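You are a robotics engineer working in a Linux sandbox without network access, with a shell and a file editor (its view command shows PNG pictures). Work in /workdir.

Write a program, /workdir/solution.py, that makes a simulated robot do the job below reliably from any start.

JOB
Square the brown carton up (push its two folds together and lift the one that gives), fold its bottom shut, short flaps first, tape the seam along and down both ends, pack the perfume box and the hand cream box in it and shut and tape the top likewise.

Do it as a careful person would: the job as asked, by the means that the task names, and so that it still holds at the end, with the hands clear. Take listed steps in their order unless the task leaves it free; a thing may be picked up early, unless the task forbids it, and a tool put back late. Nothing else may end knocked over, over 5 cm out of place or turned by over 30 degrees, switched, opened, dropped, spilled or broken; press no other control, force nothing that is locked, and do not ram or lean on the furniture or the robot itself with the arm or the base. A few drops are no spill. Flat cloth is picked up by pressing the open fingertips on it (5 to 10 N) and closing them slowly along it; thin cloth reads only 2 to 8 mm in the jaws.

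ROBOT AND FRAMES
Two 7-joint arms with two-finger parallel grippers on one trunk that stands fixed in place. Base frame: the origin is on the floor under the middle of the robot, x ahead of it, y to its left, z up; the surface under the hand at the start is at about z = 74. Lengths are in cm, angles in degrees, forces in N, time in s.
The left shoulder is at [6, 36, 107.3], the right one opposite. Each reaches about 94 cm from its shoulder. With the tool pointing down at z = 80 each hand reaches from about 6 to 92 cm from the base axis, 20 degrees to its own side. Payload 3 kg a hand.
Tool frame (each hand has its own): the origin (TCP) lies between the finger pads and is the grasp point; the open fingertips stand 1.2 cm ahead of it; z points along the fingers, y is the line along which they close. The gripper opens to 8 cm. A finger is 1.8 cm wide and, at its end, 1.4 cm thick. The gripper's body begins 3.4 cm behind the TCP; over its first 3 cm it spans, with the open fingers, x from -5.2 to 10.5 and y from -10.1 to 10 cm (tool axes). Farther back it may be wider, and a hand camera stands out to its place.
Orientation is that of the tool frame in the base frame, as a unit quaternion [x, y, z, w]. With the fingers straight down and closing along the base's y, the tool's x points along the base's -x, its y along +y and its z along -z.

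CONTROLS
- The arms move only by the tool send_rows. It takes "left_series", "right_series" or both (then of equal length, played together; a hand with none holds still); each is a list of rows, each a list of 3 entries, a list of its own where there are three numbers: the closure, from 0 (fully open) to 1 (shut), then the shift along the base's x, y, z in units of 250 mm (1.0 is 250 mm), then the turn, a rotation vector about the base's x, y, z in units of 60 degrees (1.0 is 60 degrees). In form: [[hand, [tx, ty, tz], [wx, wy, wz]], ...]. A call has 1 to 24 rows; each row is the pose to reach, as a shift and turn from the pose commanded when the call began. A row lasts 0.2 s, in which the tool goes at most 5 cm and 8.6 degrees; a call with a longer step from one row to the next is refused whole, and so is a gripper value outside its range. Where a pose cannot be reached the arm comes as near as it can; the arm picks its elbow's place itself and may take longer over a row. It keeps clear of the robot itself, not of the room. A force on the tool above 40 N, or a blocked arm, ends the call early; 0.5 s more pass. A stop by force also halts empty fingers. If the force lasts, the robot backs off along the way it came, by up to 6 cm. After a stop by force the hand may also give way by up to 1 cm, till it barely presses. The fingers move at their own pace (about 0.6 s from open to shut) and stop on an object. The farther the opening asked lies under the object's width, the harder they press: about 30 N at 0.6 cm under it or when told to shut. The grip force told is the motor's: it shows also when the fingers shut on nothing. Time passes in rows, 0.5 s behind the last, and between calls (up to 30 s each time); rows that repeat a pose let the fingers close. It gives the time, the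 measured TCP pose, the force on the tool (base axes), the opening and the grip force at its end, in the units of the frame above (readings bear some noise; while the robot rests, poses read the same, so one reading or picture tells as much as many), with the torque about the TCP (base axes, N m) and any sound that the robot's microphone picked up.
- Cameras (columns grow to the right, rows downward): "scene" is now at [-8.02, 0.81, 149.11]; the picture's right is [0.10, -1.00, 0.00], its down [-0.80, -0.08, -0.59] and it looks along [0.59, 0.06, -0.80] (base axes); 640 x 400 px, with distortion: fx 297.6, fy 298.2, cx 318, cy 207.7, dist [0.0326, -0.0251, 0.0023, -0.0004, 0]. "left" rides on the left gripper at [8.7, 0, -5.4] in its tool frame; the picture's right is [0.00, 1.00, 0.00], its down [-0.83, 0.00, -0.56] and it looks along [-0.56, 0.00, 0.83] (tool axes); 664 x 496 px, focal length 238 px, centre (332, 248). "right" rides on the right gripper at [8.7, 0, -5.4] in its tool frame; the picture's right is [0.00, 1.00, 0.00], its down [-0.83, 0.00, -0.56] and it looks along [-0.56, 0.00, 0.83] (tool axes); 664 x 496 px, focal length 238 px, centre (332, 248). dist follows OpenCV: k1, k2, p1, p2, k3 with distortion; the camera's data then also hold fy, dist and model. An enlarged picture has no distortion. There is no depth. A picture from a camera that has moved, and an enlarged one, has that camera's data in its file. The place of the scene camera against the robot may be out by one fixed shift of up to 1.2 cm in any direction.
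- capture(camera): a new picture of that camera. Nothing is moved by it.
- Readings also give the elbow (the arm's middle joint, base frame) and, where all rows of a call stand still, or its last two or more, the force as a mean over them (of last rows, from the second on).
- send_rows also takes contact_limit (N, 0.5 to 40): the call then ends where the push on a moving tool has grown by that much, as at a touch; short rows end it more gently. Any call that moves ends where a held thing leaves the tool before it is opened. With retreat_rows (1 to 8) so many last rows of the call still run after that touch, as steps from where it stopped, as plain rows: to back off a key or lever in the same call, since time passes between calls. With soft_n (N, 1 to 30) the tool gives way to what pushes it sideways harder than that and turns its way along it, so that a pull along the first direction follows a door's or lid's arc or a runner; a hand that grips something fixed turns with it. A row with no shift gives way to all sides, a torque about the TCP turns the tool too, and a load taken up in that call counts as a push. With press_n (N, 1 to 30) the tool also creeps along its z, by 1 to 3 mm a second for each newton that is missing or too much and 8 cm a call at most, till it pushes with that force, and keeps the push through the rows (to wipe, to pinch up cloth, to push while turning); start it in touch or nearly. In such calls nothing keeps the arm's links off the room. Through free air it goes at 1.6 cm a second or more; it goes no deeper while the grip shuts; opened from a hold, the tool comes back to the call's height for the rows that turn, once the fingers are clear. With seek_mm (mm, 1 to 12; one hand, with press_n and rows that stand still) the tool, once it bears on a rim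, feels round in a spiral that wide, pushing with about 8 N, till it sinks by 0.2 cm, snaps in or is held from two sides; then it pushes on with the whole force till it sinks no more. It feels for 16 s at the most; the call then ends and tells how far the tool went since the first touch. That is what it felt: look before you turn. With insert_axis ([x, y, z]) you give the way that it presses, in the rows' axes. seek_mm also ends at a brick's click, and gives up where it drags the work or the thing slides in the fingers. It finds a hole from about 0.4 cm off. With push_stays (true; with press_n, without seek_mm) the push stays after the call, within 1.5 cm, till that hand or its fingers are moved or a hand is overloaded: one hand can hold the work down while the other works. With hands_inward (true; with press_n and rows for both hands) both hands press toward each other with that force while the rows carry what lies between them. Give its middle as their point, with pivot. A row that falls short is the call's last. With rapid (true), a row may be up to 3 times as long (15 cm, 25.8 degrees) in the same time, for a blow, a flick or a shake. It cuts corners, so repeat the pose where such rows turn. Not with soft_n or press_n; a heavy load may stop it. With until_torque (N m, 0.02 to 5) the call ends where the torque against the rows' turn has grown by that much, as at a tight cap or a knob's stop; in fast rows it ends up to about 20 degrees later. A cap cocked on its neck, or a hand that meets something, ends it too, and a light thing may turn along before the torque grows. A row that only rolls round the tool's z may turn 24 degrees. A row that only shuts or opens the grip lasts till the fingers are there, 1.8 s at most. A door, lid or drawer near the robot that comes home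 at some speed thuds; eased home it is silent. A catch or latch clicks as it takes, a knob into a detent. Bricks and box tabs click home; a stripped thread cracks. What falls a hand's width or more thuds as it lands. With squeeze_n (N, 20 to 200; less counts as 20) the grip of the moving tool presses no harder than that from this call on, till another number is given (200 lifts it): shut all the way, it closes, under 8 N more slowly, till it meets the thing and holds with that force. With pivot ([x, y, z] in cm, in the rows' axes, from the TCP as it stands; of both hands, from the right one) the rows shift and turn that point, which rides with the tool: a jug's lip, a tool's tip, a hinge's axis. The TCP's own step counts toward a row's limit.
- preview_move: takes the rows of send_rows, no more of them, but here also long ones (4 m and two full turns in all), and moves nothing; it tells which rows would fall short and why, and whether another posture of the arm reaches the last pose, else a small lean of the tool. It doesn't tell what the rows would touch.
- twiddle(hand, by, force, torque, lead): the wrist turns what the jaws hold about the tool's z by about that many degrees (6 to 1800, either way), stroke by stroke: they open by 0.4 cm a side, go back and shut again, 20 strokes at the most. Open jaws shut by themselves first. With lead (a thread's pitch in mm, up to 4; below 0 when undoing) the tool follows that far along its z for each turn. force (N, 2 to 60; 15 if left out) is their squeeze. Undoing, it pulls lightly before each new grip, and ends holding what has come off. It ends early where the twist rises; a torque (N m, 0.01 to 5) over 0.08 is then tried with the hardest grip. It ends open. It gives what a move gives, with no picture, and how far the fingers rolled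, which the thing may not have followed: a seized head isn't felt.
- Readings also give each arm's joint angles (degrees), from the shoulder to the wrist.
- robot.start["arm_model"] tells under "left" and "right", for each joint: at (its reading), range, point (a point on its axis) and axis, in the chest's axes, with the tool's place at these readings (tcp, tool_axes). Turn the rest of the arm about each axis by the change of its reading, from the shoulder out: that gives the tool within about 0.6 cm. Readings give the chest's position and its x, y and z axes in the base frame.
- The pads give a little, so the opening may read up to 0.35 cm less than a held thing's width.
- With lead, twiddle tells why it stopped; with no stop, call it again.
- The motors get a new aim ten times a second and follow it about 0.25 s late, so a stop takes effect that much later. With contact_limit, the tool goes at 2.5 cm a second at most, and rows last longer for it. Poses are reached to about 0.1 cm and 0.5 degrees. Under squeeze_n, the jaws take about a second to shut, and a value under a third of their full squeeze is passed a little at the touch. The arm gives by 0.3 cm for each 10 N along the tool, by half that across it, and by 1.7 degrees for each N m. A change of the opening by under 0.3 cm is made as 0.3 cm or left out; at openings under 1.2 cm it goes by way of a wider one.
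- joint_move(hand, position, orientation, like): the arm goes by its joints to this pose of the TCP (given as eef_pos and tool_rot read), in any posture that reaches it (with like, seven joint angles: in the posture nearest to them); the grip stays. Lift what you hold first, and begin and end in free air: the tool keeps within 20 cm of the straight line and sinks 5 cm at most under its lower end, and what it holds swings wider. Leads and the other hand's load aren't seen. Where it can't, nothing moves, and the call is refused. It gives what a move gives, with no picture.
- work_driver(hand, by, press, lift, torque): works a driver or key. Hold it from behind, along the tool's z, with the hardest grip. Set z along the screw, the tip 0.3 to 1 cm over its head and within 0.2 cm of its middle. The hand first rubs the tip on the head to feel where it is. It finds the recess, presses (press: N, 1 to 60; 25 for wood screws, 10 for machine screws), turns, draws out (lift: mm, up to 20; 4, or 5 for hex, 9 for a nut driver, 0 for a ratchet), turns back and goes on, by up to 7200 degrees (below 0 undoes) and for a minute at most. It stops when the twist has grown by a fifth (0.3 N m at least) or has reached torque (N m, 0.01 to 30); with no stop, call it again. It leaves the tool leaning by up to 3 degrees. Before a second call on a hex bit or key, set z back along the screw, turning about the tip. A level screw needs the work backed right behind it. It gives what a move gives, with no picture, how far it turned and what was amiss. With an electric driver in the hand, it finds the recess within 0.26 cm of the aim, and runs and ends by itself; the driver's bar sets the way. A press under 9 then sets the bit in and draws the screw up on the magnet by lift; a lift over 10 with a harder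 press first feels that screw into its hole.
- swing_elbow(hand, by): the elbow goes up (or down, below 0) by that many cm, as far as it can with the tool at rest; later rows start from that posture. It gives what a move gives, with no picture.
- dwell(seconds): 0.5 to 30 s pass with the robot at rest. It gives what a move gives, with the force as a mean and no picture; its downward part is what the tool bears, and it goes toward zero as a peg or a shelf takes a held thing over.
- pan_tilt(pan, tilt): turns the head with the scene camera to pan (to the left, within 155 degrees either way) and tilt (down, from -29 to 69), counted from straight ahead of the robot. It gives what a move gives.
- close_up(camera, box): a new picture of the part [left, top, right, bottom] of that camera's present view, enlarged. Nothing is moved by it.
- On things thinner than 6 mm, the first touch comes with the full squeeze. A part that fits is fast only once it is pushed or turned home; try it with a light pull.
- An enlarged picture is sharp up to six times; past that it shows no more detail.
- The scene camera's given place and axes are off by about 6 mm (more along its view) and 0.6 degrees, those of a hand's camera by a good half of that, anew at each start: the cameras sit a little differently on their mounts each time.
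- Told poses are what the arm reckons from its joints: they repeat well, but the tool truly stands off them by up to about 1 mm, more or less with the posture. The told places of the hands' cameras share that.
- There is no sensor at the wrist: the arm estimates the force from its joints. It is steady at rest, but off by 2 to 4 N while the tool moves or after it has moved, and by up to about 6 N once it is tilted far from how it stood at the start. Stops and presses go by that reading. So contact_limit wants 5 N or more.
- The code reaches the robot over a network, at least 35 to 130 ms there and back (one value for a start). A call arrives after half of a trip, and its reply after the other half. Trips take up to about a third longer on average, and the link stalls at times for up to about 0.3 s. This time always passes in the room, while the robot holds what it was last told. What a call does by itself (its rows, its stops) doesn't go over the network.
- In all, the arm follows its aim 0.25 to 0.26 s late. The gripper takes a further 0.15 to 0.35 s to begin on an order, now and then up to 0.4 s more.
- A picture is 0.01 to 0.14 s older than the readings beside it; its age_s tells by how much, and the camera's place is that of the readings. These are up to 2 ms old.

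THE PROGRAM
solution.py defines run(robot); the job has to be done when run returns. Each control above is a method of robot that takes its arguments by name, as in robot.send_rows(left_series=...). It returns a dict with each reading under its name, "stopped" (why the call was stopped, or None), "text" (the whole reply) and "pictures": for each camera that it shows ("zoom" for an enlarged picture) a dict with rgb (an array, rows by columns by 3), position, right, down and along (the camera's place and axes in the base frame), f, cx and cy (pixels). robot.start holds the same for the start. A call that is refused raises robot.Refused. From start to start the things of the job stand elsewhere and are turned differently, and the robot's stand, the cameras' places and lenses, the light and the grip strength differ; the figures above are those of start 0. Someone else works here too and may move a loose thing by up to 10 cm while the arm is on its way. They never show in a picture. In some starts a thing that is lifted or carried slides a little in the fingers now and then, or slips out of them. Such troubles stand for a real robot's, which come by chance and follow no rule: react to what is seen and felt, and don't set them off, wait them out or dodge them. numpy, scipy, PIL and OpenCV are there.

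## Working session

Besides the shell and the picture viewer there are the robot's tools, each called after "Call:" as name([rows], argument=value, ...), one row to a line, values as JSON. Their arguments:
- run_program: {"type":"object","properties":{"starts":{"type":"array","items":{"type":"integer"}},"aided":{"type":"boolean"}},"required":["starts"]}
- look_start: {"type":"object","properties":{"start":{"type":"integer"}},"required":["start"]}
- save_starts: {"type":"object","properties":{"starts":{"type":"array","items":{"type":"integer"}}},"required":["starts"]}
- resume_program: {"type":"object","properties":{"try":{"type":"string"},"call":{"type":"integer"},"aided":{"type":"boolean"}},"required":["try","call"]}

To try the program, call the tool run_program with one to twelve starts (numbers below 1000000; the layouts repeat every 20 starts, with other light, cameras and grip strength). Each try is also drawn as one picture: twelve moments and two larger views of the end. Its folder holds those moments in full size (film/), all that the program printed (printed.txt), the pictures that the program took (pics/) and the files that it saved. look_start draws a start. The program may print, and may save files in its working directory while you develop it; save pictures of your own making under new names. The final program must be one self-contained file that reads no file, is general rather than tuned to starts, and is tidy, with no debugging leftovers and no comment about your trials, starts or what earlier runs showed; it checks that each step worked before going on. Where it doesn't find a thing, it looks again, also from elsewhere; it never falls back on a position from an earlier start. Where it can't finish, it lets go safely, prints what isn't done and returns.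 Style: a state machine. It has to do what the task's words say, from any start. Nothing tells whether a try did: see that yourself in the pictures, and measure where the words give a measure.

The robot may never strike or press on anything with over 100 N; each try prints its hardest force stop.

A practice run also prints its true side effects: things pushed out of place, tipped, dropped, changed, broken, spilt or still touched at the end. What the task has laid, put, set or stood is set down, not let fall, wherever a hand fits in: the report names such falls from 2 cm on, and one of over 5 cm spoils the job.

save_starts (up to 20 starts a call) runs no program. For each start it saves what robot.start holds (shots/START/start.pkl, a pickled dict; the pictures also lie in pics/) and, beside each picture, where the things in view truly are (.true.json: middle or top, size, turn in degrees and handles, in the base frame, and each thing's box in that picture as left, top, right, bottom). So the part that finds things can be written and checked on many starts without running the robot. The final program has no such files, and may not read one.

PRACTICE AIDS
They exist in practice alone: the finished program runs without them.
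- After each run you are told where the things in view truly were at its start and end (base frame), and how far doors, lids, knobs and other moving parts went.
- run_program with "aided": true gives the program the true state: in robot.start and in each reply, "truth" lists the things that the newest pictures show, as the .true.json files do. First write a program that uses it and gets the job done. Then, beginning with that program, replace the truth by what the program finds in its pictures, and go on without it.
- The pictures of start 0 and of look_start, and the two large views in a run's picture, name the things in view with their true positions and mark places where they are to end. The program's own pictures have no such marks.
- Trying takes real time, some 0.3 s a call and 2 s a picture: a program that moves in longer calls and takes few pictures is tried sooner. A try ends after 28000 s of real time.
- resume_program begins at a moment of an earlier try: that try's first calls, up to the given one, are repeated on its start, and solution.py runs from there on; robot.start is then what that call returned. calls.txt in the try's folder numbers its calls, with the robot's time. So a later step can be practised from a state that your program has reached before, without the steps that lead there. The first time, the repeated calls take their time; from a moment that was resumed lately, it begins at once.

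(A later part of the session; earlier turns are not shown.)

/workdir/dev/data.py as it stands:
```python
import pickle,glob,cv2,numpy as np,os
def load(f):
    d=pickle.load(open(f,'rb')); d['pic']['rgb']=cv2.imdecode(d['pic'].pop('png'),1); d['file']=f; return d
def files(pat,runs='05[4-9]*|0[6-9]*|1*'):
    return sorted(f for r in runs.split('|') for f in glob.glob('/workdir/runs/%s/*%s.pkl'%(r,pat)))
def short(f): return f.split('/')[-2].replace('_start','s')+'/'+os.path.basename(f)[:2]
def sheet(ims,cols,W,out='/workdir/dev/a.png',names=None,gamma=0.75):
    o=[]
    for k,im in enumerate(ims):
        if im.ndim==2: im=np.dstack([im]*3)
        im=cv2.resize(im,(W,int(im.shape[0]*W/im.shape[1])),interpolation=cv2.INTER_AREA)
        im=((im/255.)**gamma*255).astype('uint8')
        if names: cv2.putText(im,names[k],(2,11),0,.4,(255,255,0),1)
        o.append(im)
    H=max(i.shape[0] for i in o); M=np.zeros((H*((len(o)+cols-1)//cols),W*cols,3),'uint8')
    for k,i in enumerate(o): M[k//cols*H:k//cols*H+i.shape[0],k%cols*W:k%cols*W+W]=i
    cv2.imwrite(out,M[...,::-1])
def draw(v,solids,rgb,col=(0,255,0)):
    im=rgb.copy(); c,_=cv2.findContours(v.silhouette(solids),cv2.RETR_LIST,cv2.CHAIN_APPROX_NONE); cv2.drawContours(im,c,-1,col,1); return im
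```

View /workdir/dev/a.png

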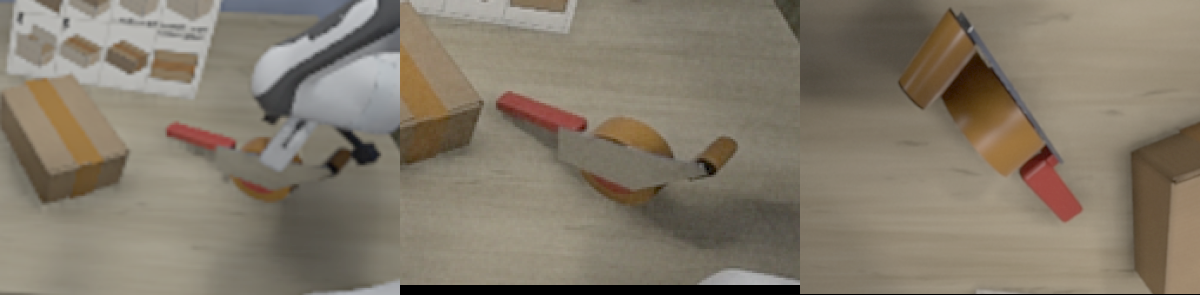

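Call:
run_program(starts=[200,202,204,205,206,207,208])

```text
start 200: the program ran to its end; ended at 699 s after 322 calls; force stops 0; side effects: none; picture: runs/115_start200/film.png
truly, at the start (base frame, cm): perfume box middle [50.8, 27.9, 76.4], turned -174.0 degrees; brown carton inside top [42.2, -17.1, 81.8], turned -63.0 degrees; hand cream box middle [52.7, 16.1, 76.2], turned -169.0 degrees; brown carton back wall middle [52.7, -28.6, 75.1], turned to 178.0 degrees (shut 90.0, open 0.0); brown carton back top flap middle [60.4, -24.7, 75.1], turned to 0.0 degrees (shut 90.0, open 0.0); brown carton left wall middle [44.4, -12.1, 74.8], turned to 2.0 degrees (shut 90.0, open 0.0); brown carton front top flap middle [53.7, -11.3, 74.2], turned to 0.0 degrees (shut 90.0, open 0.0); brown carton left top flap middle [51.8, -8.4, 74.8], turned to 0.0 degrees (shut 90.0, open 0.0); wooden tray middle [51.7, 22.0, 74.6], turned -81.0 degrees; brown carton back bottom flap middle [45.0, -32.5, 75.1], turned to 0.0 degrees (shut 90.0, open 0.0); brown carton front bottom flap middle [38.2, -19.1, 74.2], turned to 0.0 degrees (shut 90.0, open 0.0); brown carton left bottom flap middle [37.0, -15.8, 74.8], turned to 0.0 degrees (shut 90.0, open 0.0); red tape gun middle [52.4, -55.4, 76.9], turned 18.0 degrees; carton leaflet middle [90.8, -22.5, 87.3], turned -82.0 degrees
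truly, at the end (base frame, cm): brown carton middle [52.3, -6.0, 79.0], turned 25.0 degrees; red tape gun middle [52.6, -55.8, 76.9], turned 18.0 degrees; wooden tray middle [51.7, 22.0, 74.6], turned -81.0 degrees; brown carton left top flap middle [49.1, -15.8, 83.2], turned to 92.8 degrees (shut 90.0, open 0.0); brown carton back top flap middle [57.8, -16.2, 83.8], turned to 90.4 degrees (shut 90.0, open 0.0); brown carton left wall middle [45.7, -17.6, 79.0], turned to 87.5 degrees (shut 90.0, open 0.0); brown carton back wall middle [59.4, -19.7, 79.0], turned to 92.5 degrees (shut 90.0, open 0.0); brown carton front top flap middle [53.9, -9.5, 83.8], turned to 90.4 degrees (shut 90.0, open 0.0)
truly, parts that move: brown carton back wall turns from 90 (shut) to 0 (open) degrees: 178 at the start, 48.2 to 178 on the way, 92.5 at the end; brown carton back top flap turns from 90 (shut) to 0 (open) degrees: 0 at the start, -94 to 90.4 on the way, 90.4 at the end; brown carton left wall turns from 90 (shut) to 0 (open) degrees: 2 at the start, 2 to 131.8 on the way, 87.5 at the end; brown carton front top flap turns from 90 (shut) to 0 (open) degrees: 0 at the start, -93.7 to 90.4 on the way, 90.4 at the end; brown carton left top flap turns from 90 (shut) to 0 (open) degrees: 0 at the start, 0 to 155.2 on the way, 92.8 at the end; brown carton back bottom flap turns from 90 (shut) to 0 (open) degrees: 0 at the start, 0 to 90.4 on the way, 90 at the end; brown carton front bottom flap turns from 90 (shut) to 0 (open) degrees: 0 at the start, 0 to 90.4 on the way, 90 at the end; brown carton left bottom flap turns from 90 (shut) to 0 (open) degrees: 0 at the start, 0 to 154.7 on the way, 89.7 at the end
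The carton is packed and taped.

start 202: the program ran to its end; ended at 715 s after 326 calls; force stops 0; side effects: none; picture: runs/115_start202/film.png
truly, at the start (base frame, cm): brown carton middle [63.2, -15.4, 74.2], turned -79.0 degrees; perfume box middle [76.9, 11.3, 76.4], turned 52.0 degrees; brown carton inside top [59.1, -16.3, 81.8], turned -79.0 degrees; hand cream box middle [67.2, 18.4, 76.2], turned 56.0 degrees; brown carton back bottom flap middle [57.6, -31.8, 75.1], turned to 0.0 degrees (shut 90.0, open 0.0); brown carton front bottom flap middle [54.7, -17.1, 74.2], turned to 0.0 degrees (shut 90.0, open 0.0); brown carton left bottom flap middle [54.4, -13.6, 74.8], turned to 0.0 degrees (shut 90.0, open 0.0); brown carton back wall middle [66.1, -30.1, 75.1], turned to 178.0 degrees (shut 90.0, open 0.0); brown carton left wall middle [62.5, -12.0, 74.8], turned to 2.0 degrees (shut 90.0, open 0.0); brown carton back top flap middle [74.6, -28.4, 75.1], turned to 0.0 degrees (shut 90.0, open 0.0); brown carton front top flap middle [71.6, -13.7, 74.2], turned to 0.0 degrees (shut 90.0, open 0.0); brown carton left top flap middle [70.6, -10.4, 74.8], turned to 0.0 degrees (shut 90.0, open 0.0); wooden tray middle [72.1, 14.8, 74.6], turned 144.0 degrees; red tape gun middle [61.9, -55.1, 76.9], turned 17.0 degrees
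truly, at the end (base frame, cm): brown carton middle [52.2, -8.3, 79.0], turned 25.0 degrees; brown carton left top flap middle [48.8, -18.4, 83.2], turned to 93.4 degrees (shut 90.0, open 0.0); brown carton back top flap middle [57.1, -18.7, 83.8], turned to 90.5 degrees (shut 90.0, open 0.0); brown carton left wall middle [45.4, -20.0, 79.0], turned to 90.3 degrees (shut 90.0, open 0.0); red tape gun middle [62.4, -54.7, 76.9], turned 17.0 degrees; brown carton back wall middle [58.7, -22.2, 79.0], turned to 89.7 degrees (shut 90.0, open 0.0); brown carton front top flap middle [53.8, -11.7, 83.8], turned to 90.5 degrees (shut 90.0, open 0.0)
truly, parts that move: brown carton back bottom flap turns from 90 (shut) to 0 (open) degrees: 0 at the start, 0 to 90.5 on the way, 90 at the end; brown carton front bottom flap turns from 90 (shut) to 0 (open) degrees: 0 at the start, 0 to 90.5 on the way, 90 at the end; brown carton left bottom flap turns from 90 (shut) to 0 (open) degrees: 0 at the start, 0 to 154.4 on the way, 89.7 at the end; brown carton back wall turns from 90 (shut) to 0 (open) degrees: 178 at the start, 45 to 178 on the way, 89.7 at the end; brown carton left wall turns from 90 (shut) to 0 (open) degrees: 2 at the start, 2 to 135 on the way, 90.3 at the end; brown carton back top flap turns from 90 (shut) to 0 (open) degrees: 0 at the start, -94.2 to 90.5 on the way, 90.5 at the end; brown carton front top flap turns from 90 (shut) to 0 (open) degrees: 0 at the start, -94.4 to 90.5 on the way, 90.5 at the end; brown carton left top flap turns from 90 (shut) to 0 (open) degrees: 0 at the start, 0 to 156 on the way, 93.4 at the end
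The carton is packed and taped.

start 204: the program ran to its end; ended at 716 s after 341 calls; force stops 0; side effects: none; picture: runs/115_start204/film.png
truly, at the start (base frame, cm): brown carton middle [58.4, -10.5, 74.2], turned 43.0 degrees; perfume box middle [55.7, 18.7, 76.4], turned -45.0 degrees; brown carton inside top [61.3, -13.6, 81.8], turned 43.0 degrees; hand cream box middle [63.9, 27.5, 76.2], turned -40.0 degrees; brown carton left bottom flap middle [61.4, -19.0, 74.8], turned to 0.0 degrees (shut 90.0, open 0.0); brown carton front bottom flap middle [64.3, -16.9, 74.2], turned to 0.0 degrees (shut 90.0, open 0.0); brown carton left wall middle [55.8, -12.9, 74.8], turned to 2.0 degrees (shut 90.0, open 0.0); wooden tray middle [59.8, 23.1, 74.6], turned 47.0 degrees; brown carton left top flap middle [50.2, -6.9, 74.8], turned to 0.0 degrees (shut 90.0, open 0.0); brown carton front top flap middle [52.5, -4.2, 74.2], turned to 0.0 degrees (shut 90.0, open 0.0); brown carton back bottom flap middle [75.3, -6.7, 75.1], turned to 0.0 degrees (shut 90.0, open 0.0); brown carton back wall middle [69.4, -0.4, 75.1], turned to 178.0 degrees (shut 90.0, open 0.0); brown carton back top flap middle [63.5, 6.0, 75.1], turned to 0.0 degrees (shut 90.0, open 0.0); red tape gun middle [60.6, -45.3, 76.9], turned -4.0 degrees; carton leaflet middle [100.9, -18.5, 87.3], turned -99.0 degrees
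truly, at the end (base frame, cm): brown carton middle [52.6, -6.0, 79.0], turned 26.0 degrees; red tape gun middle [60.8, -45.4, 76.9], turned -5.0 degrees; brown carton left top flap middle [49.1, -16.3, 83.1], turned to 94.9 degrees (shut 90.0, open 0.0); wooden tray middle [59.8, 23.1, 74.6], turned 47.0 degrees; brown carton back top flap middle [57.1, -16.6, 83.8], turned to 90.5 degrees (shut 90.0, open 0.0); brown carton left wall middle [45.6, -17.9, 79.0], turned to 92.0 degrees (shut 90.0, open 0.0); brown carton back wall middle [58.8, -20.1, 79.0], turned to 88.0 degrees (shut 90.0, open 0.0); brown carton front top flap middle [54.3, -9.4, 83.8], turned to 90.4 degrees (shut 90.0, open 0.0)
truly, parts that move: brown carton left bottom flap turns from 90 (shut) to 0 (open) degrees: 0 at the start, 0 to 155.8 on the way, 90.4 at the end; brown carton front bottom flap turns from 90 (shut) to 0 (open) degrees: 0 at the start, 0 to 90.4 on the way, 90 at the end; brown carton left wall turns from 90 (shut) to 0 (open) degrees: 2 at the start, 2 to 134.8 on the way, 92 at the end; brown carton left top flap turns from 90 (shut) to 0 (open) degrees: 0 at the start, 0 to 158.2 on the way, 94.9 at the end; brown carton front top flap turns from 90 (shut) to 0 (open) degrees: 0 at the start, -94.2 to 90.4 on the way, 90.4 at the end; brown carton back bottom flap turns from 90 (shut) to 0 (open) degrees: 0 at the start, 0 to 90.4 on the way, 90 at the end; brown carton back wall turns from 90 (shut) to 0 (open) degrees: 178 at the start, 45.2 to 178 on the way, 88 at the end; brown carton back top flap turns from 90 (shut) to 0 (open) degrees: 0 at the start, -94.7 to 90.5 on the way, 90.5 at the end
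The carton is packed and taped.

start 205: the program ran to its end; ended at 737 s after 343 calls; force stops 0; side effects: none; picture: runs/115_start205/film.png
truly, at the start (base frame, cm): brown carton middle [53.6, -10.5, 74.2], turned -55.0 degrees; perfume box middle [47.8, 19.4, 76.4], turned -108.0 degrees; brown carton inside top [50.1, -13.0, 81.8], turned -55.0 degrees; hand cream box middle [59.4, 16.3, 76.2], turned -103.0 degrees; brown carton front bottom flap middle [46.5, -15.5, 74.2], turned to 0.0 degrees (shut 90.0, open 0.0); brown carton left bottom flap middle [44.8, -12.4, 74.8], turned to 0.0 degrees (shut 90.0, open 0.0); wooden tray middle [53.6, 17.8, 74.6], turned -15.0 degrees; brown carton back bottom flap middle [55.1, -27.8, 75.1], turned to 0.0 degrees (shut 90.0, open 0.0); brown carton left wall middle [51.6, -7.7, 74.8], turned to 2.0 degrees (shut 90.0, open 0.0); brown carton back wall middle [62.2, -22.8, 75.1], turned to 178.0 degrees (shut 90.0, open 0.0); brown carton left top flap middle [58.3, -2.9, 74.8], turned to 0.0 degrees (shut 90.0, open 0.0); brown carton front top flap middle [60.7, -5.6, 74.2], turned to 0.0 degrees (shut 90.0, open 0.0); brown carton back top flap middle [69.3, -17.9, 75.1], turned to 0.0 degrees (shut 90.0, open 0.0); red tape gun middle [49.8, -49.7, 76.9], turned -18.0 degrees
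truly, at the end (base frame, cm): brown carton middle [52.4, -4.1, 79.0], turned 26.0 degrees; red tape gun middle [49.6, -49.3, 76.9], turned -22.0 degrees; wooden tray middle [53.6, 17.8, 74.6], turned -15.0 degrees; brown carton left top flap middle [49.2, -14.1, 83.2], turned to 93.4 degrees (shut 90.0, open 0.0); brown carton back top flap middle [57.7, -14.3, 83.8], turned to 90.5 degrees (shut 90.0, open 0.0); brown carton left wall middle [45.8, -15.8, 79.0], turned to 88.9 degrees (shut 90.0, open 0.0); brown carton back wall middle [59.3, -17.8, 79.0], turned to 91.1 degrees (shut 90.0, open 0.0); brown carton front top flap middle [54.1, -7.5, 83.8], turned to 90.5 degrees (shut 90.0, open 0.0)
truly, parts that move: brown carton front bottom flap turns from 90 (shut) to 0 (open) degrees: 0 at the start, 0 to 90.5 on the way, 90 at the end; brown carton left bottom flap turns from 90 (shut) to 0 (open) degrees: 0 at the start, 0 to 155.4 on the way, 90.1 at the end; brown carton back bottom flap turns from 90 (shut) to 0 (open) degrees: 0 at the start, 0 to 90.5 on the way, 90 at the end; brown carton left wall turns from 90 (shut) to 0 (open) degrees: 2 at the start, 2 to 132.2 on the way, 88.9 at the end; brown carton back wall turns from 90 (shut) to 0 (open) degrees: 178 at the start, 47.8 to 178 on the way, 91.1 at the end; brown carton left top flap turns from 90 (shut) to 0 (open) degrees: 0 at the start, 0 to 156 on the way, 93.4 at the end; brown carton front top flap turns from 90 (shut) to 0 (open) degrees: 0 at the start, -94.5 to 90.5 on the way, 90.5 at the end; brown carton back top flap turns from 90 (shut) to 0 (open) degrees: 0 at the start, -94.7 to 90.5 on the way, 90.5 at the end
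return_gun: the tape gun met the table too soon
The carton is packed and taped.

start 206: the program ran to its end; ended at 694 s after 319 calls; force stops 0; side effects: none; picture: runs/115_start206/film.png
truly, at the start (base frame, cm): brown carton middle [46.7, -8.9, 74.2], turned -107.0 degrees; perfume box middle [54.6, 26.5, 76.4], turned 114.0 degrees; brown carton inside top [42.6, -7.6, 81.8], turned -107.0 degrees; hand cream box middle [43.8, 21.3, 76.2], turned 119.0 degrees; wooden tray middle [49.2, 23.9, 74.6], turned -154.0 degrees; carton leaflet middle [90.5, -25.0, 87.3], turned -84.0 degrees; brown carton front top flap middle [54.9, -11.4, 74.2], turned to 0.0 degrees (shut 90.0, open 0.0); brown carton left top flap middle [55.6, -7.9, 74.8], turned to 0.0 degrees (shut 90.0, open 0.0); brown carton back top flap middle [50.5, -25.7, 75.1], turned to 0.0 degrees (shut 90.0, open 0.0); brown carton left wall middle [47.7, -5.5, 74.8], turned to 2.0 degrees (shut 90.0, open 0.0); brown carton back wall middle [42.3, -23.2, 75.1], turned to 178.0 degrees (shut 90.0, open 0.0); brown carton left bottom flap middle [39.8, -3.1, 74.8], turned to 0.0 degrees (shut 90.0, open 0.0); brown carton front bottom flap middle [38.4, -6.3, 74.2], turned to 0.0 degrees (shut 90.0, open 0.0); red tape gun middle [50.8, -50.8, 76.9], turned -3.0 degrees; brown carton back bottom flap middle [34.0, -20.6, 75.1], turned to 0.0 degrees (shut 90.0, open 0.0)
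truly, at the end (base frame, cm): brown carton middle [52.3, -6.2, 79.0], turned 26.0 degrees; red tape gun middle [51.4, -50.8, 76.9], turned -4.0 degrees; wooden tray middle [49.2, 23.9, 74.6], turned -154.0 degrees; brown carton left top flap middle [49.2, -16.1, 83.3], turned to 92.4 degrees (shut 90.0, open 0.0); brown carton back top flap middle [57.7, -16.4, 83.8], turned to 90.4 degrees (shut 90.0, open 0.0); brown carton left wall middle [45.8, -17.9, 79.0], turned to 88.5 degrees (shut 90.0, open 0.0); brown carton back wall middle [59.3, -19.8, 79.0], turned to 91.5 degrees (shut 90.0, open 0.0); brown carton front top flap middle [54.0, -9.6, 83.8], turned to 90.4 degrees (shut 90.0, open 0.0)
truly, parts that move: brown carton front top flap turns from 90 (shut) to 0 (open) degrees: 0 at the start, -93.4 to 90.4 on the way, 90.4 at the end; brown carton left top flap turns from 90 (shut) to 0 (open) degrees: 0 at the start, 0 to 154.4 on the way, 92.4 at the end; brown carton back top flap turns from 90 (shut) to 0 (open) degrees: 0 at the start, -93.7 to 90.4 on the way, 90.4 at the end; brown carton left wall turns from 90 (shut) to 0 (open) degrees: 2 at the start, 2 to 135 on the way, 88.5 at the end; brown carton back wall turns from 90 (shut) to 0 (open) degrees: 178 at the start, 45 to 178 on the way, 91.5 at the end; brown carton left bottom flap turns from 90 (shut) to 0 (open) degrees: 0 at the start, 0 to 155.2 on the way, 90 at the end; brown carton front bottom flap turns from 90 (shut) to 0 (open) degrees: 0 at the start, 0 to 90.5 on the way, 90 at the end; brown carton back bottom flap turns from 90 (shut) to 0 (open) degrees: 0 at the start, 0 to 90.5 on the way, 90 at the end
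The carton is packed and taped.

start 207: the program ran to its end; ended at 699 s after 323 calls; force stops 0; side effects: none; picture: runs/115_start207/film.png
truly, at the start (base frame, cm): brown carton middle [63.8, 1.6, 74.2], turned -88.0 degrees; perfume box middle [56.4, 26.4, 76.4], turned -55.0 degrees; brown carton inside top [59.6, 1.4, 81.8], turned -88.0 degrees; hand cream box middle [65.9, 33.7, 76.2], turned -50.0 degrees; brown carton back wall middle [64.4, -13.4, 75.1], turned to 178.0 degrees (shut 90.0, open 0.0); brown carton back bottom flap middle [55.8, -13.7, 75.1], turned to 0.0 degrees (shut 90.0, open 0.0); brown carton back top flap middle [73.1, -13.0, 75.1], turned to 0.0 degrees (shut 90.0, open 0.0); wooden tray middle [61.2, 30.0, 74.6], turned 38.0 degrees; brown carton front bottom flap middle [55.2, 1.2, 74.2], turned to 0.0 degrees (shut 90.0, open 0.0); brown carton left wall middle [63.7, 5.1, 74.8], turned to 2.0 degrees (shut 90.0, open 0.0); brown carton left bottom flap middle [55.4, 4.8, 74.8], turned to 0.0 degrees (shut 90.0, open 0.0); brown carton front top flap middle [72.4, 2.0, 74.2], turned to 0.0 degrees (shut 90.0, open 0.0); brown carton left top flap middle [71.9, 5.5, 74.8], turned to 0.0 degrees (shut 90.0, open 0.0); red tape gun middle [62.6, -41.9, 76.9], turned 0.0 degrees
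truly, at the end (base frame, cm): brown carton middle [51.8, -5.3, 79.0], turned 25.0 degrees; red tape gun middle [62.7, -42.0, 76.9], turned -1.0 degrees; wooden tray middle [61.2, 30.0, 74.6], turned 38.0 degrees; brown carton left top flap middle [48.4, -15.3, 83.1], turned to 94.2 degrees (shut 90.0, open 0.0); brown carton back top flap middle [56.7, -15.7, 83.8], turned to 90.5 degrees (shut 90.0, open 0.0); brown carton left wall middle [45.0, -16.9, 79.0], turned to 89.7 degrees (shut 90.0, open 0.0); brown carton back wall middle [58.4, -19.2, 79.0], turned to 90.3 degrees (shut 90.0, open 0.0); brown carton front top flap middle [53.5, -8.7, 83.8], turned to 90.6 degrees (shut 90.0, open 0.0)
truly, parts that move: brown carton back wall turns from 90 (shut) to 0 (open) degrees: 178 at the start, 45 to 178 on the way, 90.3 at the end; brown carton back bottom flap turns from 90 (shut) to 0 (open) degrees: 0 at the start, 0 to 90.6 on the way, 90.1 at the end; brown carton back top flap turns from 90 (shut) to 0 (open) degrees: 0 at the start, -94.6 to 90.6 on the way, 90.5 at the end; brown carton front bottom flap turns from 90 (shut) to 0 (open) degrees: 0 at the start, 0 to 90.6 on the way, 90.1 at the end; brown carton left wall turns from 90 (shut) to 0 (open) degrees: 2 at the start, 2 to 135 on the way, 89.7 at the end; brown carton left bottom flap turns from 90 (shut) to 0 (open) degrees: 0 at the start, 0 to 156.8 on the way, 91 at the end; brown carton front top flap turns from 90 (shut) to 0 (open) degrees: 0 at the start, -94.1 to 90.6 on the way, 90.6 at the end; brown carton left top flap turns from 90 (shut) to 0 (open) degrees: 0 at the start, 0 to 157.2 on the way, 94.2 at the end
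The carton is packed and taped.

start 208: the program ran to its end; ended at 691 s after 321 calls; force stops 0; side effects: none; picture: runs/115_start208/film.png
truly, at the start (base frame, cm): brown carton middle [52.7, -3.2, 74.2], turned -118.0 degrees; perfume box middle [60.3, 23.0, 76.4], turned 21.0 degrees; brown carton inside top [49.0, -1.2, 81.8], turned -118.0 degrees; hand cream box middle [55.5, 34.0, 76.2], turned 26.0 degrees; brown carton back wall middle [45.8, -16.5, 75.1], turned to 178.0 degrees (shut 90.0, open 0.0); wooden tray middle [57.9, 28.5, 74.6], turned 113.0 degrees; brown carton back top flap middle [53.4, -20.5, 75.1], turned to 0.0 degrees (shut 90.0, open 0.0); brown carton left wall middle [54.3, -0.1, 74.8], turned to 2.0 degrees (shut 90.0, open 0.0); brown carton front top flap middle [60.3, -7.2, 74.2], turned to 0.0 degrees (shut 90.0, open 0.0); brown carton left top flap middle [61.6, -3.9, 74.8], turned to 0.0 degrees (shut 90.0, open 0.0); brown carton back bottom flap middle [38.1, -12.5, 75.1], turned to 0.0 degrees (shut 90.0, open 0.0); brown carton front bottom flap middle [45.0, 0.8, 74.2], turned to 0.0 degrees (shut 90.0, open 0.0); brown carton left bottom flap middle [47.0, 3.7, 74.8], turned to 0.0 degrees (shut 90.0, open 0.0); carton leaflet middle [91.6, -15.6, 87.3], turned -90.0 degrees; red tape gun middle [49.9, -47.3, 76.9], turned 0.0 degrees
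truly, at the end (base frame, cm): brown carton middle [52.2, -3.2, 79.0], turned 26.0 degrees; red tape gun middle [50.2, -47.3, 76.9], turned 0.0 degrees; wooden tray middle [57.9, 28.5, 74.6], turned 113.0 degrees; brown carton left top flap middle [49.0, -13.3, 83.2], turned to 93.4 degrees (shut 90.0, open 0.0); brown carton back top flap middle [57.4, -13.5, 83.8], turned to 90.5 degrees (shut 90.0, open 0.0); brown carton left wall middle [45.6, -15.0, 79.0], turned to 89.6 degrees (shut 90.0, open 0.0); brown carton front top flap middle [53.9, -6.6, 83.8], turned to 90.5 degrees (shut 90.0, open 0.0); brown carton back wall middle [59.1, -17.0, 79.0], turned to 90.4 degrees (shut 90.0, open 0.0)
truly, parts that move: brown carton back wall turns from 90 (shut) to 0 (open) degrees: 178 at the start, 45.3 to 178 on the way, 90.4 at the end; brown carton back top flap turns from 90 (shut) to 0 (open) degrees: 0 at the start, -93.9 to 90.5 on the way, 90.5 at the end; brown carton left wall turns from 90 (shut) to 0 (open) degrees: 2 at the start, 2 to 134.7 on the way, 89.6 at the end; brown carton front top flap turns from 90 (shut) to 0 (open) degrees: 0 at the start, -94.6 to 90.5 on the way, 90.5 at the end; brown carton left top flap turns from 90 (shut) to 0 (open) degrees: 0 at the start, 0 to 156 on the way, 93.4 at the end; brown carton back bottom flap turns from 90 (shut) to 0 (open) degrees: 0 at the start, 0 to 90.6 on the way, 90 at the end; brown carton front bottom flap turns from 90 (shut) to 0 (open) degrees: 0 at the start, 0 to 90.5 on the way, 90 at the end; brown carton left bottom flap turns from 90 (shut) to 0 (open) degrees: 0 at the start, 0 to 155.2 on the way, 90 at the end
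The carton is packed and taped.
```

```bash
cd /workdir; python3 dev/proof.py '115_*'
```

```text
200 ['178_right.png', '366_right.png'] 272_zoom.png
202 ['180_right.png', '370_right.png'] 274_zoom.png
204 ['199_right.png', '385_right.png'] 294_zoom.png
205 ['203_right.png', '388_right.png'] 296_zoom.png
206 ['178_right.png', '362_right.png'] 272_zoom.png
207 ['180_right.png', '367_right.png'] 275_zoom.png
208 ['179_right.png', '365_right.png'] 272_zoom.png
```

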